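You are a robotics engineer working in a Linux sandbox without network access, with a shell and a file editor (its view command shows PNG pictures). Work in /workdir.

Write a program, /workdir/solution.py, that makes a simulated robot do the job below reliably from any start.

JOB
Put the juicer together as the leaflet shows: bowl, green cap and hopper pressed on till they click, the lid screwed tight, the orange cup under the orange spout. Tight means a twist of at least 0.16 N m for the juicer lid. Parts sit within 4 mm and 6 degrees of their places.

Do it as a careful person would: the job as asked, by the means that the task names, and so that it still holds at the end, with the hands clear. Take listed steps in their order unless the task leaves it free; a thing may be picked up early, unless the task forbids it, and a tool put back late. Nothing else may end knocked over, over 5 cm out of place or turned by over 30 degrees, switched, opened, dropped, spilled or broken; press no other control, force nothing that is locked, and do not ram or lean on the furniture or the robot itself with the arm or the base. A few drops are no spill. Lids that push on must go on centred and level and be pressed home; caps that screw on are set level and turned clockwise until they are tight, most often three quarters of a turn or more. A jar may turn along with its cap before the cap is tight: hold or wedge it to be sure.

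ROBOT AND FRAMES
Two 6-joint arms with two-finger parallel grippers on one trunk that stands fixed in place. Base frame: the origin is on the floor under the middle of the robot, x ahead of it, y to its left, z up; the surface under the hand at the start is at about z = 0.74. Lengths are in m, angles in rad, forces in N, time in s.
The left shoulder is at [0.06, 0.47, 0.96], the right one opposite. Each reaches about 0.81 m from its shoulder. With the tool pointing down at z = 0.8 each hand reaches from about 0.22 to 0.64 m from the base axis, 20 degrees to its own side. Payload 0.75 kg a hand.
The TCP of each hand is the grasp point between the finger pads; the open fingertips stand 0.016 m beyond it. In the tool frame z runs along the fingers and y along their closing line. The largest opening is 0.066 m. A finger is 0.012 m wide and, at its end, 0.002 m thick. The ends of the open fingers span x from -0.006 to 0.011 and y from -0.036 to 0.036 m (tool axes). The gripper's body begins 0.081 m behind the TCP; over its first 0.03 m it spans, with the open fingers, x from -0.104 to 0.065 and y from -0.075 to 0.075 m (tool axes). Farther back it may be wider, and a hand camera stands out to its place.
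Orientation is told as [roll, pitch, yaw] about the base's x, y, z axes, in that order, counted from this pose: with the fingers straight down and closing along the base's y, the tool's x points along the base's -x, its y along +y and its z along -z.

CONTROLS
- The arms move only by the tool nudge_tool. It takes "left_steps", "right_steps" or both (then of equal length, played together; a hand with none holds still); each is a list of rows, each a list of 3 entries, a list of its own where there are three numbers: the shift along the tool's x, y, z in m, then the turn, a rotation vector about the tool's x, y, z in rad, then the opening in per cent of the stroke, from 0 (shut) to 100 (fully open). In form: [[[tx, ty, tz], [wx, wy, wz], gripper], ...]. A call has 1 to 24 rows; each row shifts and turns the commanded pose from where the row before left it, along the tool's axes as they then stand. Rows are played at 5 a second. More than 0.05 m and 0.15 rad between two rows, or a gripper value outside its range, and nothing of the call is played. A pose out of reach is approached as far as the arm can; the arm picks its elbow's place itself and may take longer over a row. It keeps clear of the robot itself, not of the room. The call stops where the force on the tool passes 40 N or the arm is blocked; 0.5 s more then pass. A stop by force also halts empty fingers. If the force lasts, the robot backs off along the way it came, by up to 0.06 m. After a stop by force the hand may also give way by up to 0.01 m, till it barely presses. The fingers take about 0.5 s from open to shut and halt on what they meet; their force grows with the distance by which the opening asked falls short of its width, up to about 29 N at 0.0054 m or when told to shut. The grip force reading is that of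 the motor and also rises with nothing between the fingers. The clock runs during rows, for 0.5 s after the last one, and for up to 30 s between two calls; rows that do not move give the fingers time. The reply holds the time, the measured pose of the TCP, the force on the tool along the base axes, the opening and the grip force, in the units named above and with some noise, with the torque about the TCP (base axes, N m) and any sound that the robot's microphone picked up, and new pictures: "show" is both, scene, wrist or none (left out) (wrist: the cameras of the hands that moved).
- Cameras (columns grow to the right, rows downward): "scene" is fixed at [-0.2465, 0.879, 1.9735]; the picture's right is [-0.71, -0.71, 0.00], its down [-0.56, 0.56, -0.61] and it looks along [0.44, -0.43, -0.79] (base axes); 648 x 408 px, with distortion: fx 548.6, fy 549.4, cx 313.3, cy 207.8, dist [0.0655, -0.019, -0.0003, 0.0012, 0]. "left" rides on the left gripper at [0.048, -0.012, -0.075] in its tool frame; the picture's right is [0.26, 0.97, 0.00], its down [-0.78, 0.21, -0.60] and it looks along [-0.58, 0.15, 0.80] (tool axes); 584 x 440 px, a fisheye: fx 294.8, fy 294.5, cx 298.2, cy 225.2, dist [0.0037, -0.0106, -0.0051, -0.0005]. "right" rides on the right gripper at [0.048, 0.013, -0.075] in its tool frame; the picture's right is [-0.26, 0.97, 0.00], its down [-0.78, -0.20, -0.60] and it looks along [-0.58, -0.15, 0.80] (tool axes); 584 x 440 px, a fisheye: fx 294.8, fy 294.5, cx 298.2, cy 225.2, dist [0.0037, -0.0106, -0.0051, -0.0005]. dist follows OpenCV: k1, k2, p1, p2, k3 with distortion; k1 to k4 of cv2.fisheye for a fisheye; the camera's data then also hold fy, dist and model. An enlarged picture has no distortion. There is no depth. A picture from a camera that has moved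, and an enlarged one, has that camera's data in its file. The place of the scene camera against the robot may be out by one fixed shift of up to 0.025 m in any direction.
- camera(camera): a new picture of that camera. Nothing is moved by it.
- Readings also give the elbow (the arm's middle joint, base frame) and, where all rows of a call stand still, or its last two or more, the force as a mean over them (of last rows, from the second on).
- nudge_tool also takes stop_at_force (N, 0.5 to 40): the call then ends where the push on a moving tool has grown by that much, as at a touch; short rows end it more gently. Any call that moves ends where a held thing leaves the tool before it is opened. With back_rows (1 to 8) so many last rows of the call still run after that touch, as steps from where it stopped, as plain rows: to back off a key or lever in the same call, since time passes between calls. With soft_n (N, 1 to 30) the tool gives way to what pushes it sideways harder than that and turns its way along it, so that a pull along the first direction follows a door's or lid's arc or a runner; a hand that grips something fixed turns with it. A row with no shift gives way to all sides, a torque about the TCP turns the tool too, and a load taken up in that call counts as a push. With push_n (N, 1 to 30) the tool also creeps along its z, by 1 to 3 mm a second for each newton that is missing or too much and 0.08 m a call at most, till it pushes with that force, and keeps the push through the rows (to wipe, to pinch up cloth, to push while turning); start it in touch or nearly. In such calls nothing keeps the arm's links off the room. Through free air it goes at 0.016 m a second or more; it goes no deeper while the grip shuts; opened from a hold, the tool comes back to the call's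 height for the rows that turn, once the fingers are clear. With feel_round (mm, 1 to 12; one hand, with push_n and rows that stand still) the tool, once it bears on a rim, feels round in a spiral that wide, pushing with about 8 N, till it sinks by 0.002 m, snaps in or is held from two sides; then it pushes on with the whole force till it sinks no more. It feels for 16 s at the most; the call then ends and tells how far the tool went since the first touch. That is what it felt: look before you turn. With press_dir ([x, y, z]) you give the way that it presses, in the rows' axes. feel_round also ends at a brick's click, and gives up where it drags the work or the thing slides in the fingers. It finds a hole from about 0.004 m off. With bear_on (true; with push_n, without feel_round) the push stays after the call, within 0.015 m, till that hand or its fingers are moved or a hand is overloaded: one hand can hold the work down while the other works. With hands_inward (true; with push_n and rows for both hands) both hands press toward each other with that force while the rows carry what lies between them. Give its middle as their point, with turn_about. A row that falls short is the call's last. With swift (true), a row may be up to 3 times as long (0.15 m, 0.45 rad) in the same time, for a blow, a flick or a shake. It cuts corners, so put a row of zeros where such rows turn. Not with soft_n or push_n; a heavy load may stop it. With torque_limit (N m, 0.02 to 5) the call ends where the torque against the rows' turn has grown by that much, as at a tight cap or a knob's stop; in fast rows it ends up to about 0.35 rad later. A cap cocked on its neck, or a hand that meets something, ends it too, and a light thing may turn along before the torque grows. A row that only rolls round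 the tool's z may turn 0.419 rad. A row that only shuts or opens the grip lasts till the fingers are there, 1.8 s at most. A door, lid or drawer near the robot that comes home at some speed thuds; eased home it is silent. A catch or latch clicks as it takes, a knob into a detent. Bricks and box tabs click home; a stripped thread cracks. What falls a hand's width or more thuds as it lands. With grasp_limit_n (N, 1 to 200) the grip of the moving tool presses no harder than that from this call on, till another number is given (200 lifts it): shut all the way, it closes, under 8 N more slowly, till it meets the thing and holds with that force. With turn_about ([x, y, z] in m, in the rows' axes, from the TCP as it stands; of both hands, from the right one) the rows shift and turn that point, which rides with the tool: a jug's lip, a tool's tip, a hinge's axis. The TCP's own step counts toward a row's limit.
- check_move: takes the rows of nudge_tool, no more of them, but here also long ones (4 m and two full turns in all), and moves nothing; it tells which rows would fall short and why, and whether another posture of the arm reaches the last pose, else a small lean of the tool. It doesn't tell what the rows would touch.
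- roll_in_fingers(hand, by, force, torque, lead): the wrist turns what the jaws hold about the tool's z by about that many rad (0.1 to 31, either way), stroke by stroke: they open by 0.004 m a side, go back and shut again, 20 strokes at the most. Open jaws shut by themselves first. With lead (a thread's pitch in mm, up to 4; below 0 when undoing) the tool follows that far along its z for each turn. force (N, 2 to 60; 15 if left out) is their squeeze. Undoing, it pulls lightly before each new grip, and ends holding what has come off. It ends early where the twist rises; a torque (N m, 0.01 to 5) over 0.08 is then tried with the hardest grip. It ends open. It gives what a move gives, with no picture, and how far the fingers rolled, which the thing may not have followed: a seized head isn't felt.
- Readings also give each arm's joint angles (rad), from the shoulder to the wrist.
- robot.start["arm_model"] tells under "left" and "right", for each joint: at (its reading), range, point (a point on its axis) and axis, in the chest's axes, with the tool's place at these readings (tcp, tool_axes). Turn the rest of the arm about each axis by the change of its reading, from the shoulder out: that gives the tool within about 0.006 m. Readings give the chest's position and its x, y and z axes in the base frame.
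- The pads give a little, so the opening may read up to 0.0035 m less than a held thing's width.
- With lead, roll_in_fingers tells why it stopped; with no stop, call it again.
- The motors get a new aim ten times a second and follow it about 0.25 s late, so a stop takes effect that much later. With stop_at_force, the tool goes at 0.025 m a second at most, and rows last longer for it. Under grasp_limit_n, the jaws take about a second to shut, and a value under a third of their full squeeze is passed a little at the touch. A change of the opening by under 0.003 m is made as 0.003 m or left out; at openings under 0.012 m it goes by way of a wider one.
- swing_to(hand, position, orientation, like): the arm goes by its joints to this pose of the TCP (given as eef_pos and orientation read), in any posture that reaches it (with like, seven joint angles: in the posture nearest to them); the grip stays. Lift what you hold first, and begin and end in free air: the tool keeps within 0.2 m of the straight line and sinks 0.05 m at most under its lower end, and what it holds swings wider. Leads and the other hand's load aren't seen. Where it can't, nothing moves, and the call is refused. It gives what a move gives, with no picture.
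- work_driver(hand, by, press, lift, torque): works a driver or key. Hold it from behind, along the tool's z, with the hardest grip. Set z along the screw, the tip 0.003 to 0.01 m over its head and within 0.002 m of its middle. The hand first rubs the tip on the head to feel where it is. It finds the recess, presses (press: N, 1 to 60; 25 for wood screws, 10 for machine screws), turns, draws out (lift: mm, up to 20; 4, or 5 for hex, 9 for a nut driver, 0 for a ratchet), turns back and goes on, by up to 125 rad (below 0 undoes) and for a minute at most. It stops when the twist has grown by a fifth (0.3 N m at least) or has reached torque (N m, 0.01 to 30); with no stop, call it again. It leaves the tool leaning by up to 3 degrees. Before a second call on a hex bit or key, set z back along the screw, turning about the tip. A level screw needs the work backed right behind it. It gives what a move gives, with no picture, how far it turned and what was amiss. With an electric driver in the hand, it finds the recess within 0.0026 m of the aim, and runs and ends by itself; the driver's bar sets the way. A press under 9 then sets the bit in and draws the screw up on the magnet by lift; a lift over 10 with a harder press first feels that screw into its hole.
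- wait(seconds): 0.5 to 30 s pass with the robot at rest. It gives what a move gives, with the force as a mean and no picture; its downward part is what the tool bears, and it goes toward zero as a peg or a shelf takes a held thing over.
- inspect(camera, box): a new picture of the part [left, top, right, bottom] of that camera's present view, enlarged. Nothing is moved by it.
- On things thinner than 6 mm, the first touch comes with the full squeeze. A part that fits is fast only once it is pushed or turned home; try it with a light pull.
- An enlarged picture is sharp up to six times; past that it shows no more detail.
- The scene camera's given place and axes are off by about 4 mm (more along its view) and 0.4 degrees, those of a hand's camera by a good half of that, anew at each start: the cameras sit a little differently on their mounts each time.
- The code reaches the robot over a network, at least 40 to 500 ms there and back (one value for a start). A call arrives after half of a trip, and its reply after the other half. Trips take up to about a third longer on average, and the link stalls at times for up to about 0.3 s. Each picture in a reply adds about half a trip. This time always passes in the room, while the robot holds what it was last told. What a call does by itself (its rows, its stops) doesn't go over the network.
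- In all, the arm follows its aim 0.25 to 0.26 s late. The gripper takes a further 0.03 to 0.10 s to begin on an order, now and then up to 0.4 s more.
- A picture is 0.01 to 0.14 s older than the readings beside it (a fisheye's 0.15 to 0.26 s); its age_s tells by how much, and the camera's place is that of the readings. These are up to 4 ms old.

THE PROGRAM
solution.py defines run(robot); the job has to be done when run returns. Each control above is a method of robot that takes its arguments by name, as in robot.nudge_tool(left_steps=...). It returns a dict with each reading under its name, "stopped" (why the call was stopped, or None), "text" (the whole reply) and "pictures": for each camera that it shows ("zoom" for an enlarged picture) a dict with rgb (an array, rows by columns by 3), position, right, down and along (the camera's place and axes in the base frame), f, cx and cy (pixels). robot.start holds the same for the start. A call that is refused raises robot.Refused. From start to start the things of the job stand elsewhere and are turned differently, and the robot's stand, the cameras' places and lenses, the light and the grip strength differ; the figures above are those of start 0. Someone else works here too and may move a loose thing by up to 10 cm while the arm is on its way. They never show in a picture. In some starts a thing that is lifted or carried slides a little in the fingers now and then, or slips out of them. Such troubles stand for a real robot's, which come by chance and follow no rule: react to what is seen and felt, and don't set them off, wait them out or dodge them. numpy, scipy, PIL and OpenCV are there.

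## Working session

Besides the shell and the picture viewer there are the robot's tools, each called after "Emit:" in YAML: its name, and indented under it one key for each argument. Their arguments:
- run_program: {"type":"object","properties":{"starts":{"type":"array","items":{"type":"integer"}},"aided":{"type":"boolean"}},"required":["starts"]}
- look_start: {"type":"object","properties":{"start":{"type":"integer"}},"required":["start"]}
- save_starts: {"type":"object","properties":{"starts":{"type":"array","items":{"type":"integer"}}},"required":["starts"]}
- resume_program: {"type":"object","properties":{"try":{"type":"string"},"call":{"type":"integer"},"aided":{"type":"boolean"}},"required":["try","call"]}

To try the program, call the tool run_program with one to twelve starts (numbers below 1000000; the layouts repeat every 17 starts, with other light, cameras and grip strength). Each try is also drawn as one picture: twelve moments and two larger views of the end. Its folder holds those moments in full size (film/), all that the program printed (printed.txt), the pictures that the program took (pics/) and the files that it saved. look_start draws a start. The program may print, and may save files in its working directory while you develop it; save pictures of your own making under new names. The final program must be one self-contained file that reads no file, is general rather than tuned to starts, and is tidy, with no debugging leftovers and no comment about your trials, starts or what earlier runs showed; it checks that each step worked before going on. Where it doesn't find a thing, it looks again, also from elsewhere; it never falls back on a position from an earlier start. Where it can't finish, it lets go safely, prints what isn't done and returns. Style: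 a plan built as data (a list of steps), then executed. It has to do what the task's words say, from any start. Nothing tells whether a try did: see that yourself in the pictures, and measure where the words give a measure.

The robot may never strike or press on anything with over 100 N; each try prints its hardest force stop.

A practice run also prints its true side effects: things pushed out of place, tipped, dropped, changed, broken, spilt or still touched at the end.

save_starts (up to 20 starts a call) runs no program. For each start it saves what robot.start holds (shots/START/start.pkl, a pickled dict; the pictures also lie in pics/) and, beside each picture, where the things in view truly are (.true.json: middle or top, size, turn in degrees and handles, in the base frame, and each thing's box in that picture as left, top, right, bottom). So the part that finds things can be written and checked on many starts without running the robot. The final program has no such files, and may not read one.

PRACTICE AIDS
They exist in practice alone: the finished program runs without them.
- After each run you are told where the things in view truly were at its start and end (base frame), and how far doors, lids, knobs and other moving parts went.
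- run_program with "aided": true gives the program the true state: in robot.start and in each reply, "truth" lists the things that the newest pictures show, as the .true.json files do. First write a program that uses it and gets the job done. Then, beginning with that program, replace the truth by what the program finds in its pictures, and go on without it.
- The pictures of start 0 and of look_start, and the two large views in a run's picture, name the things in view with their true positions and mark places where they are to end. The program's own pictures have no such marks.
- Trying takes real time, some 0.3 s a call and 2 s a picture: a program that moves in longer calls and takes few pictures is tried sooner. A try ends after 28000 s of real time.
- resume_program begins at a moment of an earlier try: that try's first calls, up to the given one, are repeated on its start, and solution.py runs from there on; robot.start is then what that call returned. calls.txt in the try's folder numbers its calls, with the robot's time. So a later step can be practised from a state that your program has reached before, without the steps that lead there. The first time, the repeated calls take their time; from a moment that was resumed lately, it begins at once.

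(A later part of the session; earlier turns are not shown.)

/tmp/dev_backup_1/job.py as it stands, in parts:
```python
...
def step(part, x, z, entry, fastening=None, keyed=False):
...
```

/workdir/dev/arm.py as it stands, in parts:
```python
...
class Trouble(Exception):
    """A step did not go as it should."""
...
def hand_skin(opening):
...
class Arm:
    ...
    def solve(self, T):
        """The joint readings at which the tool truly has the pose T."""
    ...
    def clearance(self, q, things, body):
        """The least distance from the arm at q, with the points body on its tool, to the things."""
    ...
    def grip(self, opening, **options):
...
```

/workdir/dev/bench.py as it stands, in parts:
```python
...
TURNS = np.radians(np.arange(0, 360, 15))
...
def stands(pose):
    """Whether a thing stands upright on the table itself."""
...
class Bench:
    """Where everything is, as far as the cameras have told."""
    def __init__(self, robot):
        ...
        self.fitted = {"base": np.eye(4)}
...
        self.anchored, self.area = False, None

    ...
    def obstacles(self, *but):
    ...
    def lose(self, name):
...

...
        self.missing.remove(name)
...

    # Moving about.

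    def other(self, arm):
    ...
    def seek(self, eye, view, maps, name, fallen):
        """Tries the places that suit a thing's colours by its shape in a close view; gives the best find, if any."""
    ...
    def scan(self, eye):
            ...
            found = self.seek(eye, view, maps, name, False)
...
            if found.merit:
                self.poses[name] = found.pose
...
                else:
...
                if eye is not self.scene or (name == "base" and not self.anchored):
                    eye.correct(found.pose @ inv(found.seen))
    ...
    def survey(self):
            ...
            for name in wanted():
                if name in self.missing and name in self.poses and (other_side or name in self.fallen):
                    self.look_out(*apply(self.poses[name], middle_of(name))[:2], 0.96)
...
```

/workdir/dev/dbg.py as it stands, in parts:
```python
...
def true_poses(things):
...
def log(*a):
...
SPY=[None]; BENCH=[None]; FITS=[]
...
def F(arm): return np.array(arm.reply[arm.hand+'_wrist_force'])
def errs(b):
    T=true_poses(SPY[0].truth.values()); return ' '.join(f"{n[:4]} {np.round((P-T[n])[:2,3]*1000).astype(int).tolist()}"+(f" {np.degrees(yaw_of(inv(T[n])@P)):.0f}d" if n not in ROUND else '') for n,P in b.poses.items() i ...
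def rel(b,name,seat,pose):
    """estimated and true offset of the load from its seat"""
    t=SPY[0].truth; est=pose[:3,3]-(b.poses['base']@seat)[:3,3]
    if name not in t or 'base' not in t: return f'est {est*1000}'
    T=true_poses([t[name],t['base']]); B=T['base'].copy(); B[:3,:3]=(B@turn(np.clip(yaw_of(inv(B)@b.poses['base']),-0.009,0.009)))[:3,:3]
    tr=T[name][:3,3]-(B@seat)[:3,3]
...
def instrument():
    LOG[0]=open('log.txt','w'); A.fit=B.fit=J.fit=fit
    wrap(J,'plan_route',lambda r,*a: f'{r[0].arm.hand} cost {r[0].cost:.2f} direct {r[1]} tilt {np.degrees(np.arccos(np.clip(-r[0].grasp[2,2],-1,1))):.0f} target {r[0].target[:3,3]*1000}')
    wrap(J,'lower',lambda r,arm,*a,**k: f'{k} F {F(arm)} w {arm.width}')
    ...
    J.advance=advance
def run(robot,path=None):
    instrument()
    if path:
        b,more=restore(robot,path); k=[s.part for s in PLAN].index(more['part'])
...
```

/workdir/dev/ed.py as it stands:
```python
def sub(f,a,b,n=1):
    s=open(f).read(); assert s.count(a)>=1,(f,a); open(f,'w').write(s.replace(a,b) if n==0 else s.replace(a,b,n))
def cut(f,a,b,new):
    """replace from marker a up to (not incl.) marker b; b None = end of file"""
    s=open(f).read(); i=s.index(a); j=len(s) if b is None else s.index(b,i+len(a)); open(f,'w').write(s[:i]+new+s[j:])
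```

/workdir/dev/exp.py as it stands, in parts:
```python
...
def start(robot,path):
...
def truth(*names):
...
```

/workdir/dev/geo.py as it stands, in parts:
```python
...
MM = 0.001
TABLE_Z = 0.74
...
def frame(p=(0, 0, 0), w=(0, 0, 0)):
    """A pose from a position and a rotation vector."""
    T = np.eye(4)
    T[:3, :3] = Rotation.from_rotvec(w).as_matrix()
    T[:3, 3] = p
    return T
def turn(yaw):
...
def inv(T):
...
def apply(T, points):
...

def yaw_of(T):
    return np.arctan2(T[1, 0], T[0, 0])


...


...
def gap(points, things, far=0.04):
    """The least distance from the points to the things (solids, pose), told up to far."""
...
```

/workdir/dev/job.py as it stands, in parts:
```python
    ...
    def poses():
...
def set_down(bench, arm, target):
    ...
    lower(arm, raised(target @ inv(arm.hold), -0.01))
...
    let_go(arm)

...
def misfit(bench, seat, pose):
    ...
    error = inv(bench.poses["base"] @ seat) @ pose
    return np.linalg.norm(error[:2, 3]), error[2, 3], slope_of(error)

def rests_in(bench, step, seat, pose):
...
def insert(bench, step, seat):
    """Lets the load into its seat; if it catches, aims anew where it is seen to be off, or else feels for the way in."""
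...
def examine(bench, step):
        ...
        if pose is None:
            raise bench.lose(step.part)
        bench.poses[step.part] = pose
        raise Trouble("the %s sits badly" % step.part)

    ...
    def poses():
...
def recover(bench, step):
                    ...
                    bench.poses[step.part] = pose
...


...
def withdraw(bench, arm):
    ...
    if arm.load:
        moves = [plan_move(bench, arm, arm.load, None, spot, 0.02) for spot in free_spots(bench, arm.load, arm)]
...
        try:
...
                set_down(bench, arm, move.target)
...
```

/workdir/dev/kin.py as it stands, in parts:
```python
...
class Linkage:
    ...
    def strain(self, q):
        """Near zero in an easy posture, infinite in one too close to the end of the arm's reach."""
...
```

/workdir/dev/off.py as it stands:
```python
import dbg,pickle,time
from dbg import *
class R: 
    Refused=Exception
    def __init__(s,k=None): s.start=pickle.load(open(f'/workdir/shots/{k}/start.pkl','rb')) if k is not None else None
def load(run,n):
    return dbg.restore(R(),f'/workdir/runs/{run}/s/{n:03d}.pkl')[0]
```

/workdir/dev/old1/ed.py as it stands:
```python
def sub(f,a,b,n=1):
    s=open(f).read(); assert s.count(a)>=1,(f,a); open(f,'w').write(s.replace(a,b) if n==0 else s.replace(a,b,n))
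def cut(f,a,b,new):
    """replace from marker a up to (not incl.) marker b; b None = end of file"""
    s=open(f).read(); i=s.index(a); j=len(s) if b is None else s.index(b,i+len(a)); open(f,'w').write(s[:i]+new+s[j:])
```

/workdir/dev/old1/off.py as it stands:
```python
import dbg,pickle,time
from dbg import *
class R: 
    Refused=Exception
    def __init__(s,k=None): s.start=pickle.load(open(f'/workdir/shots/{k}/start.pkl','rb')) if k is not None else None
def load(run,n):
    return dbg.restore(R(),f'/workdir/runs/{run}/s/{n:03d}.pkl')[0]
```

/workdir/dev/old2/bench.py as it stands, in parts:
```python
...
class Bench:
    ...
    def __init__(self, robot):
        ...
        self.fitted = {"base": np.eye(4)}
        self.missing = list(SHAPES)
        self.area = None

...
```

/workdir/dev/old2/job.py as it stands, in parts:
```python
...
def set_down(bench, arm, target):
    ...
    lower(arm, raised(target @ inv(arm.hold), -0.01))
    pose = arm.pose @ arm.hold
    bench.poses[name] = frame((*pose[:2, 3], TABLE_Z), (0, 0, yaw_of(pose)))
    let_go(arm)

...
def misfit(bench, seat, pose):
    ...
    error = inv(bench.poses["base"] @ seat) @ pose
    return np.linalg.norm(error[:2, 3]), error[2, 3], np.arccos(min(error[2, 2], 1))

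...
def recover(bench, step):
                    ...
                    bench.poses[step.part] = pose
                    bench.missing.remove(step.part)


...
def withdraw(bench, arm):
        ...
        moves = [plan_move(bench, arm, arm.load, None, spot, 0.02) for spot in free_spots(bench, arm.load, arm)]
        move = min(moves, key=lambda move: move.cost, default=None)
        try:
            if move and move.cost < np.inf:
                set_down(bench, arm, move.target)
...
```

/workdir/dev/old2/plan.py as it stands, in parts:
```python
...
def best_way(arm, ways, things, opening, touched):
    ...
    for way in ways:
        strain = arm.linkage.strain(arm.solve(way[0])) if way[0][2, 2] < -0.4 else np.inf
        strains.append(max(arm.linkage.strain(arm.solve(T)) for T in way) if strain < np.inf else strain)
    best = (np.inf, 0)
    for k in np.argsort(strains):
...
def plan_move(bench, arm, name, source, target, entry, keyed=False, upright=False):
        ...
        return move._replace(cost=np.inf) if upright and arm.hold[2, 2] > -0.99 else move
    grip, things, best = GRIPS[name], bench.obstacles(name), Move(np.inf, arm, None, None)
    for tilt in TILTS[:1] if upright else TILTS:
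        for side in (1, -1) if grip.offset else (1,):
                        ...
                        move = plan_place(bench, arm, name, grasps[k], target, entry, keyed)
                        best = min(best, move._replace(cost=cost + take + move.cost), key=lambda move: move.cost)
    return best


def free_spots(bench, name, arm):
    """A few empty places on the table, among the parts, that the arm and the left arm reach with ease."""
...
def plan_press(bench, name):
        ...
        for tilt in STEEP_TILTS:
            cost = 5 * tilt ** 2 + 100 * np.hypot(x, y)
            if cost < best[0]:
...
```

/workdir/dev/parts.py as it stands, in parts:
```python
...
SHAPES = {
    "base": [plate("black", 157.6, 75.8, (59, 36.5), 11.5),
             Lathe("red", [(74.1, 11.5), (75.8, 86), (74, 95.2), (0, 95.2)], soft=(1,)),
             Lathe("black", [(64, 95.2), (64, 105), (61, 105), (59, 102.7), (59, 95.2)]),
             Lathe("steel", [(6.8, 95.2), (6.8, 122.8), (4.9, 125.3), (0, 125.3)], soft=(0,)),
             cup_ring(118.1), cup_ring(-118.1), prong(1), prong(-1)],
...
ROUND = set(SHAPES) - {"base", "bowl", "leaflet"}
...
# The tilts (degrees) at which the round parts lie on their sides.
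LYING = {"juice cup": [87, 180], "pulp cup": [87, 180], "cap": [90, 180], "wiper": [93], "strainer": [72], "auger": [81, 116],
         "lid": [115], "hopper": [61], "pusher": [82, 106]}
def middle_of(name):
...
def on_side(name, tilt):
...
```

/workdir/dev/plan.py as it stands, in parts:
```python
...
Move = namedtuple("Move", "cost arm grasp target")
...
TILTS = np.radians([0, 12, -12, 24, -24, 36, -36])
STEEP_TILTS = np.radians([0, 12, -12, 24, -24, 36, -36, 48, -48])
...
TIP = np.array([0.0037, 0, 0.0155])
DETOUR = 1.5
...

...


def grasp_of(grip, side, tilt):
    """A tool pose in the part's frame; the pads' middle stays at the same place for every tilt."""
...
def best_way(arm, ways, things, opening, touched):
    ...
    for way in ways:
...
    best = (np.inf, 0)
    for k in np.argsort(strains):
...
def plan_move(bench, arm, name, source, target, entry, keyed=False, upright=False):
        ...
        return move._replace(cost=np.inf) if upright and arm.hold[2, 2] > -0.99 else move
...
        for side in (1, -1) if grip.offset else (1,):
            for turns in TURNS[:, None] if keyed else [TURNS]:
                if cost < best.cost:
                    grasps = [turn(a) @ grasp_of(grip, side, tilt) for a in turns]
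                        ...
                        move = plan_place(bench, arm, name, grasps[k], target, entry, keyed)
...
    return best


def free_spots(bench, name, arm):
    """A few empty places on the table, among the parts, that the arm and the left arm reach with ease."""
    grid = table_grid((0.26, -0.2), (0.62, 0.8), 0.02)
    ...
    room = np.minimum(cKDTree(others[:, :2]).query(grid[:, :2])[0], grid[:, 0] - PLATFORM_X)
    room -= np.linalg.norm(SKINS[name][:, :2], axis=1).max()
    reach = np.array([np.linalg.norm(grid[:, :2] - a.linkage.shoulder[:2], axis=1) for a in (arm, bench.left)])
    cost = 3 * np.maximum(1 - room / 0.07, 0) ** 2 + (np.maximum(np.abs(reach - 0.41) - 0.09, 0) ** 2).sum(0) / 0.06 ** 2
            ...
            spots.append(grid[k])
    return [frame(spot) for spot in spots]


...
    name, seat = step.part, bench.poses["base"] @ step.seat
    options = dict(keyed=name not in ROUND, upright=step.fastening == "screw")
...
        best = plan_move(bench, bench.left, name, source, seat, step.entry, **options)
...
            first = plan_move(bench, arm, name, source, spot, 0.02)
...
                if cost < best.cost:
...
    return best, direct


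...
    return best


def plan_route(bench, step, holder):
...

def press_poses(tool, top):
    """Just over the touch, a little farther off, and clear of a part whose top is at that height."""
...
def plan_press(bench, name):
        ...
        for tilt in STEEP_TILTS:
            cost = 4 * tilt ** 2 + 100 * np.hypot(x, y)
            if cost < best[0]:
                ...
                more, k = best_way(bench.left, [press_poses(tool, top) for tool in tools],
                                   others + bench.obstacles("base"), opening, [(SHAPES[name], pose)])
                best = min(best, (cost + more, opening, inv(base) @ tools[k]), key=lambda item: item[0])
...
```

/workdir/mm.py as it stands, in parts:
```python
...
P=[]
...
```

```bash
cd /workdir/dev; grep -n "SIDE_TILTS" plan.py; python3 - <<'EOF'
from ed import *
sub('plan.py','SIDE_TILTS = np.radians([24, -24, 36, -36, 48, -48, 60, -60])\n','SIDE_TILTS = np.radians([side * tilt for tilt in range(24, 160, 12) for side in (1, -1)])\n')
sub('plan.py','''        strain = arm.linkage.strain(arm.solve(way[0])) if way[0][2, 2] < -0.4 else np.inf
        strains.append(max(arm.linkage.strain(arm.solve(T)) for T in way) if strain < np.inf else strain)
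''','''        strain = 2 * (1 + way[0][2, 2]) if way[0][2, 2] < -0.15 else np.inf
        reached = strain < np.inf and arm.linkage.strain(arm.solve(way[0])) < np.inf
        strains.append(strain + max(arm.linkage.strain(arm.solve(T)) for T in way) if reached else np.inf)
''')
cut('plan.py','    for tilt in TILTS[:1] if upright','                if cost < best.cost:','''    slopes = np.array([slope_of(source), slope_of(target)])
    costs = {tilt: 1.5 * ((abs(tilt) - slopes) ** 2).sum()
             for tilt in (TILTS[:1] if upright else TILTS if slopes[0] < 0.45 else SIDE_TILTS)}
    for tilt, cost in sorted(costs.items(), key=lambda item: item[1]):
        for side in (1, -1) if grip.offset else (1,):
            for turns in TURNS[:, None] if keyed else [TURNS]:
''')
sub('plan.py','cost = 5 * tilt ** 2 + 100','cost = 4 * tilt ** 2 + 100')
sub('geo.py','''def yaw_of(T):
    return np.arctan2(T[1, 0], T[0, 0])
''','''def yaw_of(T):
    return np.arctan2(T[1, 0], T[0, 0])


def slope_of(T):
    return np.arccos(np.clip(T[2, 2], -1, 1))
''')
sub('job.py','error[2, 3], np.arccos(min(error[2, 2], 1))','error[2, 3], slope_of(error)')
cut('plan.py','def plan_route(','def press_poses','''def plan_delivery(bench, step, source, arms):
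    """A move to the seat, or else one to a place on the table from which the seat is easier to reach."""
    name, seat = step.part, bench.poses["base"] @ step.seat
    options = dict(keyed=name not in ROUND, upright=step.fastening == "screw")
    best, direct = NO_MOVE, True
    if bench.left in arms:
        best = plan_move(bench, bench.left, name, source, seat, step.entry, **options)
    for arm in arms:
        for spot in free_spots(bench, name, arm) if best.cost > DETOUR else []:
            first = plan_move(bench, arm, name, source, spot, 0.02)
            if first.cost + DETOUR < best.cost:
                cost = first.cost + DETOUR + plan_move(bench, bench.left, name, first.target, seat, step.entry, **options).cost
                if cost < best.cost:
                    best, direct = first._replace(cost=cost), False
    return best, direct


def plan_righting(bench, name, source, arms):
    """A move that stands a fallen part up, or else one that lays it down so that it is easier to stand up."""
    spots = [(arm, spot) for arm in arms for spot in free_spots(bench, name, arm)]
    best = min([NO_MOVE] + [plan_move(bench, arm, name, source, spot, 0.02) for arm, spot in spots], key=cost_of)
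    for arm, spot in spots:
        if best.cost > 5 * DETOUR:
            sides = [spot @ turn(a) @ on_side(name, np.radians(LYING[name][0])) for a in TURNS[::3]]
            for side in sides:
                first = plan_move(bench, arm, name, source, side, 0.02)
                if first.cost + DETOUR < best.cost:
                    cost = first.cost + DETOUR + plan_move(bench, arm, name, side, spot, 0.02).cost
                    best = min(best, first._replace(cost=cost), key=cost_of)
    return best


def plan_route(bench, step, holder):
    """The next move for a step's part, and whether it ends at the seat."""
    name = step.part
    source, arms = (None, [holder]) if holder else (bench.poses[name], [bench.right, bench.left])
    askew = slope_of(holder.hold @ DOWN) > 0.9 if holder else slope_of(source) > 0.45
    move, direct = (NO_MOVE, False) if askew else plan_delivery(bench, step, source, arms)
    if move.cost == np.inf and name in LYING:
        move, direct = plan_righting(bench, name, source, arms), False
    if move.cost == np.inf:
        if not holder:
            bench.lose(name)
        raise Trouble("no arm can bring the %s to its place" % name)
    return move, direct


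''')
sub('plan.py','TILTS = np.radians([0, 12, -12, 24, -24, 36, -36])\n','NO_MOVE = Move(np.inf, None, None, None)\nTILTS = np.radians([0, 12, -12, 24, -24, 36, -36])\n')
sub('plan.py','def grasp_of(','def cost_of(move):\n    return move.cost\n\n\ndef grasp_of(')
sub('plan.py','key=lambda move: move.cost)\n    return best\n\n\ndef free','key=cost_of)\n    return best\n\n\ndef free')
sub('plan.py','bench.obstacles(name), Move(np.inf, arm, None, None)','bench.obstacles(name), NO_MOVE')
sub('plan.py','    room -= np.linalg.norm(SKINS[name][:, :2], axis=1).max()\n','    room -= np.linalg.norm(SKINS[name][:, :2], axis=1).max()\n')
sub('job.py','''    pose = arm.pose @ arm.hold
    bench.poses[name] = frame((*pose[:2, 3], TABLE_Z), (0, 0, yaw_of(pose)))
''','''    bench.poses[name] = frame((arm.pose @ arm.hold - target)[:3, 3] * (1, 1, 0)) @ target
''')
sub('job.py','''        move = min(moves, key=lambda move: move.cost, default=None)
        try:
            if move and move.cost < np.inf:''','''        move = min([NO_MOVE] + moves, key=cost_of)
        try:
            if move.cost < np.inf:''')
sub('job.py','''                bench.lose(step.part)
                pose = look_in_seat''','''                bench.lose(step.part)
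                bench.fallen.add(step.part)
                pose = look_in_seat''')
sub('job.py','''                    bench.missing.remove(step.part)
''','''                    bench.confirm(step.part)
''')
sub('parts.py','"juice cup": [87], "pulp cup": [87], "cap": [90],','"juice cup": [87, 180], "pulp cup": [87, 180], "cap": [90, 180],')
sub('bench.py','        self.missing = list(SHAPES)\n','        self.missing, self.fallen = list(SHAPES), set()\n')
sub('bench.py','    # Moving about.\n','''    def confirm(self, name):
        self.missing.remove(name)
        self.fallen.discard(name)

    # Moving about.
''')
cut('bench.py','            if found.score < 0.65 and name','                if eye is not self.scene or (name','''            if name in self.fallen or (found.score < 0.65 and name in LYING and self.area is not None):
                found = max(found, self.seek(eye, view, maps, name, True), key=lambda find: find.merit + 0.03 * (find is found))
            if found.merit:
                self.poses[name] = found.pose
                if eye is self.scene and (name in self.fallen or not stands(found.pose)):
                    self.fallen.add(name)
                else:
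                    self.confirm(name)
''')
sub('bench.py','(other_side or not stands(self.poses[name]))','(other_side or name in self.fallen)')
EOF
cat > x.py <<'EOF'
from off import *
import plan,sys
for name in list(LYING)[1:][int(sys.argv[1])::2]:
    for tilt in LYING[name]:
        out=''; t=time.time()
        for place in ((.35,.55),(.55,.45),(.3,-.05),(.5,-.2)):
            for a in TURNS[::6]:
                b=Bench(R(0)); b.poses={'base':frame((.45,.22,.74),(0,0,1.5)),name:frame((*place,.74),(0,0,a))@on_side(name,np.radians(tilt))}; b.missing=[]
                b.area=ConvexHull([(.25,-.3),(.6,-.3),(.6,.7),(.25,.7)]).equations
                best=plan_righting(b,name,b.poses[name],b.arms)
                out+=f'{best.cost:.0f}'.replace('inf','-')+('L' if best.cost<99 and slope_of(best.target)>.5 else '')+','
            out+=' '
        print(name,tilt,out,f'{(time.time()-t)/16:.0f}s',flush=True)
EOF
export OMP_NUM_THREADS=1; timeout 560 python3 x.py 0 > b0.txt 2>&1 & timeout 560 python3 x.py 1 > b1.txt 2>&1; wait; cat b0.txt b1.txt
```

```text
10:SIDE_TILTS = np.radians([24, -24, 36, -36, 48, -48, 60, -60])
90:    for tilt in TILTS[:1] if upright else TILTS if source[2, 2] > 0.9 else SIDE_TILTS:
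pulp cup 87 3,3,4,3, 5,3,4,3, 4,3,5,3, 5,4,3,3,  1s
cap 90 6,6,9L,6, 9L,6,9L,6, 9L,6,9L,6, 9L,9L,6,6,  24s
```

```bash
cd /workdir/dev; pkill -f "python3 x.py"; cat > x2.py <<'EOF'
from off import *
import plan,cProfile,pstats
name='cap'
b=Bench(R(0)); b.poses={'base':frame((.45,.22,.74),(0,0,1.5)),name:frame((.55,.45,.74))@on_side(name,np.radians(90))}; b.missing=[]
b.area=ConvexHull([(.25,-.3),(.6,-.3),(.6,.7),(.25,.7)]).equations
cProfile.run('m=plan_righting(b,name,b.poses[name],b.arms)','/tmp/p'); print(m.cost); pstats.Stats('/tmp/p').sort_stats('cumtime').print_stats(16)
EOF
OMP_NUM_THREADS=1 timeout 300 python3 x2.py | cut -c1-130 | grep -v "^$"; sed -n 55,112p plan.py
```

```text
9.05995867022246
Thu Dec 31 18:35:24 2026    /tmp/p
         38155243 function calls (37721583 primitive calls) in 63.810 seconds
   Ordered by: cumulative time
   List reduced from 148 to 16 due to restriction <16>
   ncalls  tottime  percall  cumtime  percall filename:lineno(function)
        1    0.000    0.000   63.810   63.810 {built-in method builtins.exec}
        1    0.000    0.000   63.810   63.810 <string>:1(<module>)
        1    0.002    0.002   63.810   63.810 /workdir/dev/plan.py:145(plan_righting)
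      104    0.175    0.002   63.802    0.613 /workdir/dev/plan.py:90(plan_move)
     2508    0.124    0.000   59.448    0.024 /workdir/dev/plan.py:65(best_way)
445333/11681    0.102    0.000   47.239    0.004 {built-in method builtins.min}
    43663    0.056    0.000   47.216    0.001 /workdir/dev/plan.py:76(<genexpr>)
    34346    0.306    0.000   41.547    0.001 /workdir/dev/arm.py:230(clearance)
    70033    2.797    0.000   36.863    0.001 /workdir/dev/geo.py:214(gap)
   250053    9.064    0.000   27.355    0.000 /workdir/dev/geo.py:101(distance)
   103834    2.536    0.000   15.921    0.000 /workdir/dev/arm.py:155(solve)
      466    0.034    0.000   14.589    0.031 /workdir/dev/plan.py:82(plan_place)
  1828032   10.413    0.000   13.661    0.000 /workdir/dev/geo.py:17(frame)
  3108850   13.256    0.000   13.256    0.000 {method 'reduce' of 'numpy.ufunc' objects}
   121945    0.035    0.000    7.272    0.000 {built-in method builtins.max}
    53474    0.036    0.000    7.237    0.000 /workdir/dev/plan.py:71(<genexpr>)
    top, tool = apply(source, SKINS[name])[:, 2].max(), source @ grasp
    near = withdrawn(tool, top + 0.014)
    return [tool, near, raised(near, max(0.03, TABLE_Z + 0.1 - top)), raised(tool, 0.04)]


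def place_poses(tool, entry):
    """The seat, the place to look from, and the retreat."""
    return [tool, raised(tool, entry + 0.03), withdrawn(tool, apply(tool, (0, 0, 0.016))[2] + 0.04)]


def best_way(arm, ways, things, opening, touched):
    """The cheapest of the ways (lists of tool poses) that the arm can go freely: its cost and its number."""
    body, strains = hand_skin(opening), []
    for way in ways:
        strain = 2 * (1 + way[0][2, 2]) if way[0][2, 2] < -0.15 else np.inf
        reached = strain < np.inf and arm.linkage.strain(arm.solve(way[0])) < np.inf
        strains.append(strain + max(arm.linkage.strain(arm.solve(T)) for T in way) if reached else np.inf)
    best = (np.inf, 0)
    for k in np.argsort(strains):
        if strains[k] >= best[0]:
            break
        room = min(arm.clearance(arm.solve(T), things, body) for T in ways[k])
        if room > 0.002 and gap(apply(ways[k][0], body), touched) > 0.001:
            best = min(best, (strains[k] + 2 * max(1 - room / 0.018, 0) ** 2, k))
    return best


def plan_place(bench, arm, name, grasp, target, entry, keyed):
    """The best way to put a part, held in that grasp, at the pose target, turned at will unless it is keyed."""
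    targets = [target @ turn(a) for a in (TURNS[:1] if keyed else TURNS)]
    ways = [place_poses(T @ grasp, entry) for T in targets]
    cost, k = best_way(arm, ways, bench.obstacles(name), GRIPS[name].opening * MM, [])
    return Move(cost, arm, grasp, targets[k])


def plan_move(bench, arm, name, source, target, entry, keyed=False, upright=False):
    """The best way for one arm to take a part to the pose target, from the pose source or else from its own hold."""
    if source is None:
        move = plan_place(bench, arm, name, inv(arm.hold), target, entry, keyed)
        return move._replace(cost=np.inf) if upright and arm.hold[2, 2] > -0.99 else move
    grip, things, best = GRIPS[name], bench.obstacles(name), NO_MOVE
    slopes = np.array([slope_of(source), slope_of(target)])
    costs = {tilt: 1.5 * ((abs(tilt) - slopes) ** 2).sum()
             for tilt in (TILTS[:1] if upright else TILTS if slopes[0] < 0.45 else SIDE_TILTS)}
    for tilt, cost in sorted(costs.items(), key=lambda item: item[1]):
        for side in (1, -1) if grip.offset else (1,):
            for turns in TURNS[:, None] if keyed else [TURNS]:
                if cost < best.cost:
                    grasps = [turn(a) @ grasp_of(grip, side, tilt) for a in turns]
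                    take, k = best_way(arm, [pick_poses(name, source, grasp) for grasp in grasps], things,
                                       grip.opening * MM, [(SHAPES[name], source)])
                    if cost + take < best.cost:
                        move = plan_place(bench, arm, name, grasps[k], target, entry, keyed)
                        best = min(best, move._replace(cost=cost + take + move.cost), key=cost_of)
    return best


def free_spots(bench, name, arm):
```

```bash
cd /workdir/dev; python3 - <<'EOF'
from ed import *
sub('geo.py','    T[:3, :3] = Rotation.from_rotvec(w).as_matrix()\n','    T[:3, :3] = cv2.Rodrigues(np.array(w, float))[0]\n')
cut('plan.py','def best_way(','def free_spots','''def best_way(arm, ways, things, opening, touched, limit):
    """The cheapest of the ways (lists of tool poses) that the arm can go freely for less than limit: its cost and number."""
    body, strains = hand_skin(opening), []
    for way in ways:
        strain = 2 * (1 + way[0][2, 2]) if way[0][2, 2] < -0.15 else np.inf
        reached = strain < limit and arm.linkage.strain(arm.solve(way[0])) < limit
        strains.append(strain + max(arm.linkage.strain(arm.solve(T)) for T in way) if reached else np.inf)
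    best = (np.inf, 0)
    for k in np.argsort(strains):
        cost = strains[k]
        for T in ways[k]:
            if cost < limit:
                room = arm.clearance(arm.solve(T), things, body)
                cost = max(cost, strains[k] + 2 * max(1 - room / 0.018, 0) ** 2) if room > 0.002 else np.inf
        if cost < limit and gap(apply(ways[k][0], body), touched) > 0.001:
            best, limit = (cost, k), cost
    return best


def plan_place(bench, arm, name, grasp, targets, entry, limit):
    """The best way to put a part, held in that grasp, at one of the poses targets; a round one is turned at will."""
    targets = [target @ turn(a) for target in targets for a in (TURNS if name in ROUND else [0])]
    ways = [place_poses(T @ grasp, entry) for T in targets]
    cost, k = best_way(arm, ways, bench.obstacles(name), GRIPS[name].opening * MM, [], limit)
    return Move(cost, arm, grasp, targets[k])


def plan_move(bench, arm, name, source, targets, entry=0.02, upright=False, limit=np.inf):
    """The best way for one arm to take a part to one of the poses targets, from the pose source or else from its hold."""
    if not targets or (source is None and upright and arm.hold[2, 2] > -0.99):
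        return NO_MOVE
    if source is None:
        return plan_place(bench, arm, name, inv(arm.hold), targets, entry, limit)
    grip, things, best = GRIPS[name], bench.obstacles(name), NO_MOVE
    slopes = np.array([slope_of(source), slope_of(targets[0])])
    costs = {tilt: 1.5 * ((abs(tilt) - slopes) ** 2).sum()
             for tilt in (TILTS[:1] if upright else TILTS if slopes[0] < 0.45 else SIDE_TILTS)}
    for tilt, cost in sorted(costs.items(), key=lambda item: item[1]):
        for side in (1, -1) if grip.offset else (1,):
            for turns in [TURNS] if name in ROUND else TURNS[:, None]:
                if cost < limit:
                    grasps = [turn(a) @ grasp_of(grip, side, tilt) for a in turns]
                    take, k = best_way(arm, [pick_poses(name, source, grasp) for grasp in grasps], things,
                                       grip.opening * MM, [(SHAPES[name], source)], limit - cost)
                    if take < np.inf:
                        move = plan_place(bench, arm, name, grasps[k], targets, entry, limit - cost - take)
                        best = min(best, move._replace(cost=cost + take + move.cost), key=cost_of)
                        limit = min(limit, best.cost)
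    return best


''')
cut('plan.py','def plan_delivery(','def plan_route','''def plan_delivery(bench, step, source, arms):
    """A move to the seat, or else one to a place on the table from which the seat is easier to reach."""
    def to_seat(source, limit):
        return plan_move(bench, bench.left, step.part, source, [bench.poses["base"] @ step.seat], step.entry,
                         step.fastening == "screw", limit)
    best, direct = to_seat(source, np.inf) if bench.left in arms else NO_MOVE, True
    for arm in arms:
        for spot in free_spots(bench, step.part, arm):
            first = plan_move(bench, arm, step.part, source, spot, limit=best.cost - DETOUR)
            if first.cost < np.inf:
                cost = first.cost + DETOUR + to_seat(first.target, best.cost - DETOUR - first.cost).cost
                if cost < best.cost:
                    best, direct = first._replace(cost=cost), False
    return best, direct


def plan_righting(bench, name, source, arms):
    """A move that stands a fallen part up, or else one that lays it down so that it is easier to stand up."""
    spots = {arm: sum(free_spots(bench, name, arm), []) for arm in arms}
    best = min((plan_move(bench, arm, name, source, spots[arm]) for arm in arms), key=cost_of)
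    for arm in arms:
        for spot in spots[arm]:
            if best.cost == np.inf and plan_move(bench, arm, name, source, sides_at(name, spot)).cost < np.inf:
                costs = [plan_move(bench, arm, name, side, [spot], limit=12).cost for side in sides_at(name, spot)]
                handy = [side for side, cost in zip(sides_at(name, spot), costs) if cost < min(costs) + 1]
                best = plan_move(bench, arm, name, source, handy)
    return best


''')
cut('plan.py','    return [frame(spot) for spot in spots]','\n\ndef plan_delivery','''    return [[frame(spot, (0, 0, a)) for a in (TURNS[:1] if name in ROUND else TURNS)] for spot in spots]


def sides_at(name, spot):
    return [spot @ turn(a) @ on_side(name, np.radians(LYING[name][0])) for a in TURNS[::3]]
''')
sub('plan.py','"""A few empty places on the table, among the parts, that the arm and the left arm reach with ease."""','"""A few empty places among the parts that the arm and the left arm reach with ease, each as a list of poses."""')
sub('plan.py','opening, [(SHAPES[name], pose)])','opening, [(SHAPES[name], pose)], best[0] - cost)')
sub('job.py','''        moves = [plan_move(bench, arm, arm.load, None, spot, 0.02) for spot in free_spots(bench, arm.load, arm)]
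        move = min([NO_MOVE] + moves, key=cost_of)
''','''        move = plan_move(bench, arm, arm.load, None, sum(free_spots(bench, arm.load, arm), []))
''')
EOF
export OMP_NUM_THREADS=1; sed -i 's/TURNS\[::6\]/TURNS[::8]/; s/t)\/16/t)\/12/' x.py; timeout 280 python3 x.py 0 > b0.txt 2>&1 & timeout 280 python3 x.py 1 > b1.txt 2>&1; wait; cat b0.txt b1.txt
```

```text
pulp cup 87 3,3,3, 5,3,3, 4,4,4, 5,3,3,  0s
pulp cup 180 4L,4L,4L, 4L,4L,4L, 4L,4L,4L, 4L,4L,4L,  4s
wiper 93 4,3,4, -,3,3, 4,4,4, -,4,4,  2s
auger 81 3,3,3, 4,3,3, 3,3,3, 4,3,3,  0s
auger 116 6,6,7, 1L,6,1L, 9,2L,3L, 3L,7,7,  1s
hopper 61 2,2,2, 2,2,2, 2,2,2, 2,2,2,  1s
cap 90 6,6,6, 2L,6,2L, 2L,2L,2L, 2L,6,6,  2s
cap 180 6L,6L,6L, 6L,6L,6L, 6L,6L,6L, -,-,-,  6s
strainer 72 2,2,2, -,2,2, 2,2,3, -,2,2,  1s
lid 115 6,5,5, -,5,6, 6,6,6, 1L,6,5,  1s
pusher 82 3,3,3, 4,3,3, 3,3,4, 4,3,3,  0s
pusher 106 5,5,6, 1L,5,7, 6,1L,7, 1L,5,5,  1s
```

```bash
cd /workdir/dev; python3 - <<'EOF'
from ed import *
sub('dbg.py','def run(robot,path=None):\n    instrument()\n','''def stage(p,seed):
    rng=np.random.default_rng(seed); due=[None]; done=set(); _run=A.Arm.run; _pick=J.pick
    def pick(b,m,n):
        _pick(b,m,n)
        if m.arm.load and n not in done:
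            done.add(n)
            if rng.random()<p*(0.4 if n in('bowl','wiper') else 1): due[0]=int(rng.choice([1,2,3,3,5,8,12]))
    def run_(s,rows,**o):
        k=due[0]
        if s.load and k is not None and len(rows)>3 and not o:
            due[0]=None; k=min(k,len(rows)-2); w=min(100,100*(s.width+0.007)/STROKE); rows=[list(r) for r in rows[:k+2]]
            for r in rows[k:]: r[2]=w
            _run(s,rows); s.lead,s.heading=np.zeros(6),np.zeros(6)
            raise Trouble('STAGED drop of %s at row %d from %.2f'%(s.load,k,(s.pose@s.hold)[2,3]-0.74))
        return _run(s,rows,**o)
    J.pick=pick; A.Arm.run=run_
def run(robot,path=None,drops=0):
    instrument()
    if drops: stage(drops,int(abs(robot.start['left_eef_pos'][0])*1e4))
''')
sub('dbg.py',"def errs(b):\n    T=true_poses(SPY[0].truth.values()); return ' '.join(f\"{n[:4]} {np.round((P-T[n])[:2,3]*1000).astype(int).tolist()}\"+(f\" {np.degrees(yaw_of(inv(T[n])@P)):.0f}d\" if n not in ROUND else '') for n,P in b.poses.items() if n in T)",
"""def errs(b):
    t=SPY[0].truth; T=true_poses(t.values()); out=[]
    for n,P in b.poses.items():
        if n not in T: continue
        if n in ROUND and (t[n]['tilt']>2 or not stands(P)): out.append(f"{n[:4]} {np.round((apply(P,middle_of(n))-t[n]['centre'])*1000).astype(int).tolist()} tilt {np.degrees(slope_of(P)):.0f}/{t[n]['tilt']}")
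        else: out.append(f"{n[:4]} {np.round((P-T[n])[:2,3]*1000).astype(int).tolist()}"+(f" {np.degrees(yaw_of(inv(T[n])@P)):.0f}d" if n not in ROUND else ''))
    return ' '.join(out)""")
sub('dbg.py',"target {r[0].target[:3,3]*1000}')","target {r[0].target[:3,3]*1000} {np.degrees(slope_of(r[0].target)):.0f}')")
EOF
cat > /workdir/solution.py <<'EOF'
import sys; sys.path.insert(0,'/workdir/dev')
import dbg
def run(robot): dbg.run(robot,drops=0.5)
EOF
cat > /workdir/sum.sh <<'EOF'
#!/bin/bash
# summary of runs: troubles, odd sounds, truth moves, verdicts
for d in "$@"; do echo "### $d"; grep -E "TROUBLE|VERDICT|heard: [^st]|heard: snap.|stopped in row.*(limit|blocked)|rests_in.*False|regrip${X:+|$X}" $d/log.txt | sed -e 's/ cpu [0-9.]*//' -e "s/{'push_n': 6, 'feel_round': 4} the left tool went since the first touch/feel/" -e 's/!! TROUBLE/!!/' | uniq -c | sed 's/^ *1 //' | cut -c1-${W:-150}; grep -A12 Traceback $d/printed.txt | tail -5; done
EOF
```

```text
(no output)
```

Emit:
run_program:
  starts: [15,16]
  aided: true

```text
start 15: the program ran to its end; ended at 614 s after 457 calls; force stops 0; side effects: none; picture: runs/037_start15/film.png
truly, at the start (base frame, m): juicer base middle [0.348, 0.106, 0.802], turned 2.0 degrees; juice cup middle [0.43, -0.098, 0.779], turned 155.0 degrees; pulp cup middle [0.265, -0.261, 0.779], turned -49.0 degrees; wiper frame middle [0.529, 0.566, 0.775], turned -33.0 degrees; juicer strainer middle [0.616, -0.155, 0.782], turned -22.0 degrees; juicer auger middle [0.328, -0.052, 0.787], turned 178.0 degrees; food pusher middle [0.42, -0.215, 0.786], turned 121.0 degrees; juicer bowl middle [0.276, 0.425, 0.77], turned -105.0 degrees; drip stop cap middle [0.338, -0.155, 0.751], turned -127.0 degrees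; juicer lid middle [0.494, 0.352, 0.792], turned 151.0 degrees; juicer hopper middle [0.509, -0.339, 0.758], turned 164.0 degrees; juicer leaflet middle [0.704, 0.139, 0.873], turned -90.0 degrees
truly, at the end (base frame, m): juicer base middle [0.348, 0.106, 0.802], turned 2.0 degrees; juice cup middle [0.561, -0.097, 0.768], turned 88.0 degrees; pulp cup middle [0.265, -0.261, 0.779], turned -49.0 degrees; wiper frame middle [0.529, 0.566, 0.775], turned -33.0 degrees; juicer strainer middle [0.616, -0.155, 0.782], turned -23.0 degrees; juicer auger middle [0.328, -0.052, 0.787], turned 178.0 degrees; food pusher middle [0.42, -0.215, 0.786], turned 121.0 degrees; juicer bowl middle [0.276, 0.425, 0.77], turned -105.0 degrees; drip stop cap middle [0.338, -0.155, 0.751], turned -127.0 degrees; juicer lid middle [0.494, 0.352, 0.792], turned 151.0 degrees; juicer hopper middle [0.509, -0.339, 0.758], turned 164.0 degrees
juice cup: the juice cup is not where it was
juice cup: STAGED drop of juice cup at row 5 from 0.15
juice cup: no arm can bring the juice cup to its place
juice cup: no arm can bring the juice cup to its place
juice cup: no arm can bring the juice cup to its place
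juice cup: no arm can bring the juice cup to its place
juice cup: no arm can bring the juice cup to its place
juice cup: no arm can bring the juice cup to its place
juice cup: no arm can bring the juice cup to its place
juice cup: no arm can bring the juice cup to its place
Not done (too many troubles): juice cup, pulp cup, bowl, cap, wiper, strainer, auger, lid, hopper, pusher

start 16: the program ran to its end; ended at 1234 s after 1098 calls; force stops 0; side effects: none; picture: runs/037_start16/film.png
truly, at the start (base frame, m): juicer base middle [0.437, 0.203, 0.802], turned -93.0 degrees; juice cup middle [0.308, -0.126, 0.779], turned 171.0 degrees; pulp cup middle [0.288, -0.282, 0.779], turned -52.0 degrees; wiper frame middle [0.479, 0.713, 0.775], turned 30.0 degrees; juicer strainer middle [0.545, -0.051, 0.782], turned -70.0 degrees; juicer auger middle [0.268, 0.106, 0.787], turned -105.0 degrees; food pusher middle [0.249, -0.032, 0.786], turned 124.0 degrees; juicer bowl middle [0.273, 0.513, 0.77], turned -103.0 degrees; drip stop cap middle [0.314, 0.258, 0.751], turned 23.0 degrees; juicer lid middle [0.455, 0.478, 0.792], turned -96.0 degrees; juicer hopper middle [0.501, -0.253, 0.758], turned -117.0 degrees; juicer leaflet middle [0.678, 0.334, 0.873], turned -88.0 degrees
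truly, at the end (base frame, m): juicer base middle [0.437, 0.203, 0.802], turned -93.0 degrees; juice cup middle [0.432, 0.084, 0.791], turned -149.0 degrees; pulp cup middle [0.445, 0.321, 0.791], turned -44.0 degrees; wiper frame middle [0.438, 0.204, 0.875], turned -36.0 degrees; juicer strainer middle [0.438, 0.204, 0.883], turned -61.0 degrees; juicer auger middle [0.22, 0.109, 0.767], turned -70.0 degrees; food pusher middle [0.249, -0.032, 0.786], turned 124.0 degrees; juicer bowl middle [0.449, 0.2, 0.865], turned -93.0 degrees; drip stop cap middle [0.433, 0.111, 0.874], turned 71.0 degrees; juicer lid middle [0.455, 0.478, 0.792], turned -96.0 degrees; juicer hopper middle [0.501, -0.253, 0.758], turned -117.0 degrees
cap: STAGED drop of cap at row 5 from 0.18
cap: no arm can bring the cap to its place
auger: STAGED drop of auger at row 3 from 0.21
auger: no arm can bring the auger to its place
auger: no arm can bring the auger to its place
auger: the auger is not where it was
auger: no arm can bring the auger to its place
auger: no arm can bring the auger to its place
auger: no arm can bring the auger to its place
auger: no arm can bring the auger to its place
auger: no arm can bring the auger to its place
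auger: no arm can bring the auger to its place
Not done (too many troubles): auger, lid, hopper, pusher
```

```bash
cd /workdir/runs; grep -E "scan|TROUBLE|TRUTH|plan_route" 037_start15/log.txt | cut -c1-260 | head -16; echo; grep -A400 "STAGED drop of cap" 037_start16/log.txt | grep -E "scan|TROUBLE|TRUTH|plan_route|pick|hold|lower" | sed -E 's/(base|lid|wipe|stra|hopp|push|leaf) \[[^]]*\]( -?[0-9]+d)?//g' | cut -c1-170 | head -32;  grep -A400 "STAGED drop of auger" 037_start16/log.txt | grep -E "scan|TROUBLE|TRUTH|plan_route|pick|hold|lower" | sed -E 's/(base|lid|wipe|stra|hopp|push|leaf) \[[^]]*\]( -?[0-9]+d)?//g' | cut -c1-170 | head -14
```

```text
  scan [45 t=7.5] cpu 23.0 missing ['strainer', 'pusher', 'pulp cup'] base [35, 1] 0d bowl [40, 5] -0d lid [37, 0] wipe [38, 1] hopp [31, -1] juic [34, 2] auge [37, 7] cap [31, 0]
  scan [58 t=40.2] cpu 3.3 missing ['strainer', 'pusher', 'pulp cup'] base [-1, -1] 0d bowl [4, 2] -0d lid [1, -2] wipe [2, -2] hopp [-5, -3] juic [-1, 0] auge [1, 4] cap [-5, -2] leaf [-2, 104] -0d
  scan [70 t=61.2] cpu 2.8 missing ['strainer', 'pusher', 'pulp cup'] base [-1, -1] 0d bowl [4, 2] -0d lid [1, -2] wipe [2, -2] hopp [-5, -3] juic [-1, 0] auge [1, 4] cap [-5, -2] leaf [-2, 104] -0d
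  scan [85 t=77.7] cpu 4.8 missing ['strainer', 'pusher', 'pulp cup'] base [-1, -1] 0d bowl [4, 2] -0d lid [1, -2] wipe [2, -2] hopp [-5, -3] juic [-1, 0] auge [1, 4] cap [-5, -2] leaf [-2, 104] -0d
  scan [100 t=94.7] cpu 4.2 missing ['pulp cup'] base [-1, -1] 0d bowl [4, 2] -0d lid [1, -2] wipe [2, -2] hopp [-5, -3] juic [-1, 0] auge [1, 4] cap [-5, -2] leaf [-2, 104] -0d stra [-3, -3] push [-5, 0]
  scan [110 t=112.5] cpu 2.4 missing ['pulp cup'] base [-1, -1] 0d bowl [4, 2] -0d lid [1, -2] wipe [2, -2] hopp [-5, -3] juic [-1, 0] auge [1, 4] cap [-5, -2] leaf [-2, 104] -0d stra [-3, -3] push [-5, 0]
  scan [115 t=125.0] cpu 0.6 missing [] base [-1, -1] 0d bowl [4, 2] -0d lid [1, -2] wipe [2, -2] hopp [-5, -3] juic [-1, 0] auge [1, 4] cap [-5, -2] leaf [-2, 104] -0d stra [-3, -3] push [-5, 0] pulp [-4, 5]
  plan_route [115 t=125.0] cpu 0.5 left cost 1.96 direct True tilt 24 target [465.1 108.8 752. ] 0
   TRUTH juice cup [0.43, -0.098, 0.779] -> [0.466, -0.135, 0.779] yaw 155.0->155.0 tilt 0
   TRUTH juice cup [0.466, -0.135, 0.779] -> [0.472, -0.141, 0.779] yaw 155.0->155.0 tilt 0
   TRUTH juice cup [0.472, -0.141, 0.779] -> [0.495, -0.164, 0.779] yaw 155.0->155.0 tilt 0
!! TROUBLE juice cup the juice cup is not where it was
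  scan [136 t=142.4] cpu 2.7 missing ['juice cup'] base [-1, -1] 0d bowl [4, 2] -0d lid [1, -2] wipe [2, -2] hopp [-5, -3] juic [-66, 66] auge [1, 4] cap [-5, -2] leaf [-2, 104] -0d stra [-3, -3] push [-5, 0] pulp [-4, 5]
  scan [157 t=161.3] cpu 2.9 missing ['juice cup'] base [-1, -1] 0d bowl [4, 2] -0d lid [1, -2] wipe [2, -2] hopp [-5, -3] juic [-66, 66] auge [1, 4] cap [-5, -2] leaf [-2, 104] -0d stra [-3, -3] push [-5, 0] pulp [-4, 5]
  scan [163 t=177.4] cpu 0.8 missing [] base [-1, -1] 0d bowl [4, 2] -0d lid [1, -2] wipe [2, -2] hopp [-5, -3] juic [-4, -3] auge [1, 4] cap [-5, -2] leaf [-2, 104] -0d stra [-3, -3] push [-5, 0] pulp [-4, 5]
  plan_route [163 t=177.4] cpu 0.7 right cost 2.26 direct False tilt 12 target [420. -20. 740.] 0

!! TROUBLE cap STAGED drop of cap at row 5 from 0.18
  scan [245 t=306.6] cpu 6.9 missing ['cap']      auge [2, -5]   cap [3, -5, -1] tilt 90/90
  scan [264 t=318.1] cpu 12.7 missing []      auge [2, -5]   cap [-2, 0, 0] tilt 95/90
!! TROUBLE cap no arm can bring the cap to its place
  scan [277 t=340.6] cpu 8.2 missing ['cap']      auge [2, -5]   cap [3, -5, -1] tilt 91/90
  scan [296 t=353.9] cpu 13.2 missing []      auge [2, -5]   cap [-2, 0, 2] tilt 90/90
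  plan_route [296 t=353.9] cpu 6.6 left cost 3.37 direct False tilt 108 target [387.8 627.8 750.7] 90
   [308] check_hold cap 0.85 n=139 d=[ 1.7 -1.2  0. ] [ 0.6 -0.1 -0.2]
  pick [308 t=395.3] cpu 1.7 w 0.0205 f 6.6
  plan_route [308 t=395.3] cpu 4.6 left cost 0.47 direct False tilt 108 target [387.8 627.8 750.7] 90
   [311] check_hold cap 0.88 n=144 d=[-0.  0.  0.] [-0.2 -0.2  0. ]
  lower [314 t=415.5] cpu 0.0 {} F [-0.8 -0.6  9.6] w 0.0206
  plan_route [316 t=418.5] cpu 0.9 left cost 6.43 direct False tilt 48 target [360. 560. 740.] 0
   [328] check_hold cap 0.87 n=153 d=[2.5 3.5 1.1] [1.4 0.5 0.2]
  pick [328 t=439.3] cpu 1.3 w 0.0206 f 6.5
  plan_route [328 t=439.3] cpu 0.1 left cost 2.44 direct True tilt 48 target [433.5 109.1 863. ] 0
   [331] check_hold cap 0.89 n=160 d=[ 0.   0.  -0.1] [0.1 0.  0. ]
   [335] check_hold cap 0.90 n=162 d=[ 0.3 -0.  -0.1] [ 0.  -0.1 -0. ]
  lower [345 t=461.0] cpu 0.0 {} F [-5.1  0.5  9.3] w 0.0211
   [346] check_hold cap 0.90 n=164 d=[-1.2 -0.2  0.2] [-0.2 -0.1  0. ]
  plan_route [363 t=487.8] cpu 0.6 left cost 0.98 direct True tilt 0 target [439.  201.2 840.3] 0
   [375] check_hold wiper 0.78 n=786 d=[-5.1 -2.   0.2] [-0.5 -0.3 -3.9]
  pick [375 t=505.0] cpu 1.6 w 0.0045 f 32.6
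  plan_route [375 t=505.0] cpu 0.1 left cost 1.40 direct True tilt 1 target [439.  201.2 840.3] 0
   [377] check_hold wiper 0.79 n=793 d=[0.1 0.  0.1] [-0.1 -0.   0.1]
   [381] check_hold wiper 0.79 n=790 d=[ 0.1  0.  -0. ] [ 0. -0.  0.]
  lower [391 t=527.0] cpu 0.0 {} F [-3.2  0.   4.8] w 0.0045
   [392] check_hold wiper 0.79 n=810 d=[-0.4 -0.6  0.3] [-0.5  0.2 -0.1]
  plan_route [395 t=530.6] cpu 2.2 right cost 2.99 direct False tilt 24 target [340.  -0. 740.] 0
   [410] check_hold strainer 0.69 n=553 d=[-10.4   5.2  -4.7] [ 4.5  6.5 -1.2]
  pick [410 t=557.2] cpu 1.8 w 0.0075 f 32.5
  plan_route [410 t=557.2] cpu 1.2 right cost 2.26 direct False tilt 25 target [340.  -0. 740.] 0
!! TROUBLE auger STAGED drop of auger at row 3 from 0.21
  scan [483 t=641.7] cpu 8.9 missing ['auger']      auge [45, -2, 20] tilt 0/85
  scan [502 t=656.0] cpu 13.7 missing ['auger']      auge [45, -2, 20] tilt 0/85
  scan [521 t=679.4] cpu 5.8 missing ['auger']      auge [45, -2, 20] tilt 0/85
  scan [541 t=694.2] cpu 13.7 missing []      auge [9, -10, -16] tilt 86/85
!! TROUBLE auger no arm can bring the auger to its place
  scan [559 t=717.7] cpu 8.1 missing ['auger']      auge [9, -10, -16] tilt 86/85
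  scan [578 t=735.9] cpu 4.5 missing ['auger']      auge [9, -10, -16] tilt 86/85
  scan [598 t=749.2] cpu 13.2 missing []      auge [9, -5, -7] tilt 128/85
!! TROUBLE auger no arm can bring the auger to its place
  scan [616 t=771.5] cpu 8.6 missing ['auger']      auge [9, -5, -7] tilt 128/85
  scan [635 t=790.1] cpu 6.4 missing ['auger']      auge [9, -5, -7] tilt 128/85
  scan [655 t=805.3] cpu 13.0 missing []      auge [15, 29, 20] tilt 0/85
  plan_route [655 t=805.3] cpu 0.1 left cost 0.04 direct True tilt 0 target [439.1 201.3 844. ] 0
```

```bash
cd /workdir/runs/037_start16; grep -E "^   \[(48[4-9]|49[0-9]|50[0-2]|52[2-9]|53[0-9]|54[01])\] (seek|sight)" log.txt | awk '{printf "%s %s %s | ", $1,$3,$4}'; f=$(ls o/49[2-5]_seek_auger.jpg o/53[2-9]_seek_auger.jpg | head -6); python3 ../../mm.py /workdir/v/a.png 3 $f; python3 -c "
import cv2; a=cv2.imread('/workdir/v/a.png'); cv2.imwrite('/workdir/v/a.png',cv2.resize(a,None,fx=.65,fy=.65,interpolation=cv2.INTER_AREA))"
```

```text
[485] pusher 0.74 | [487] auger 0.28 | [488] auger 0.17 | [489] auger 0.30 | [490] auger 0.35 | [491] auger 0.18 | [492] auger 0.15 | [493] auger 0.33 | [494] auger 0.20 | [495] auger 0.39 | [496] auger 0.19 | [497] auger 0.30 | [498] auger 0.32 | [499] auger 0.40 | [500] auger 0.20 | [501] auger 0.33 | [502] auger 0.34 | [524] hopper 0.85 | [526] auger 0.14 | [527] auger 0.44 | [528] auger 0.16 | [529] auger 0.31 | [530] auger 0.44 | [531] auger 0.38 | [532] auger 0.31 | [533] auger 0.38 | [534] auger 0.36 | [535] auger 0.33 | [536] auger 0.51 | [537] auger 0.29 | [538] auger 0.24 | [539] auger 0.25 | [540] auger 0.15 | [541] auger 0.30 | 
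```

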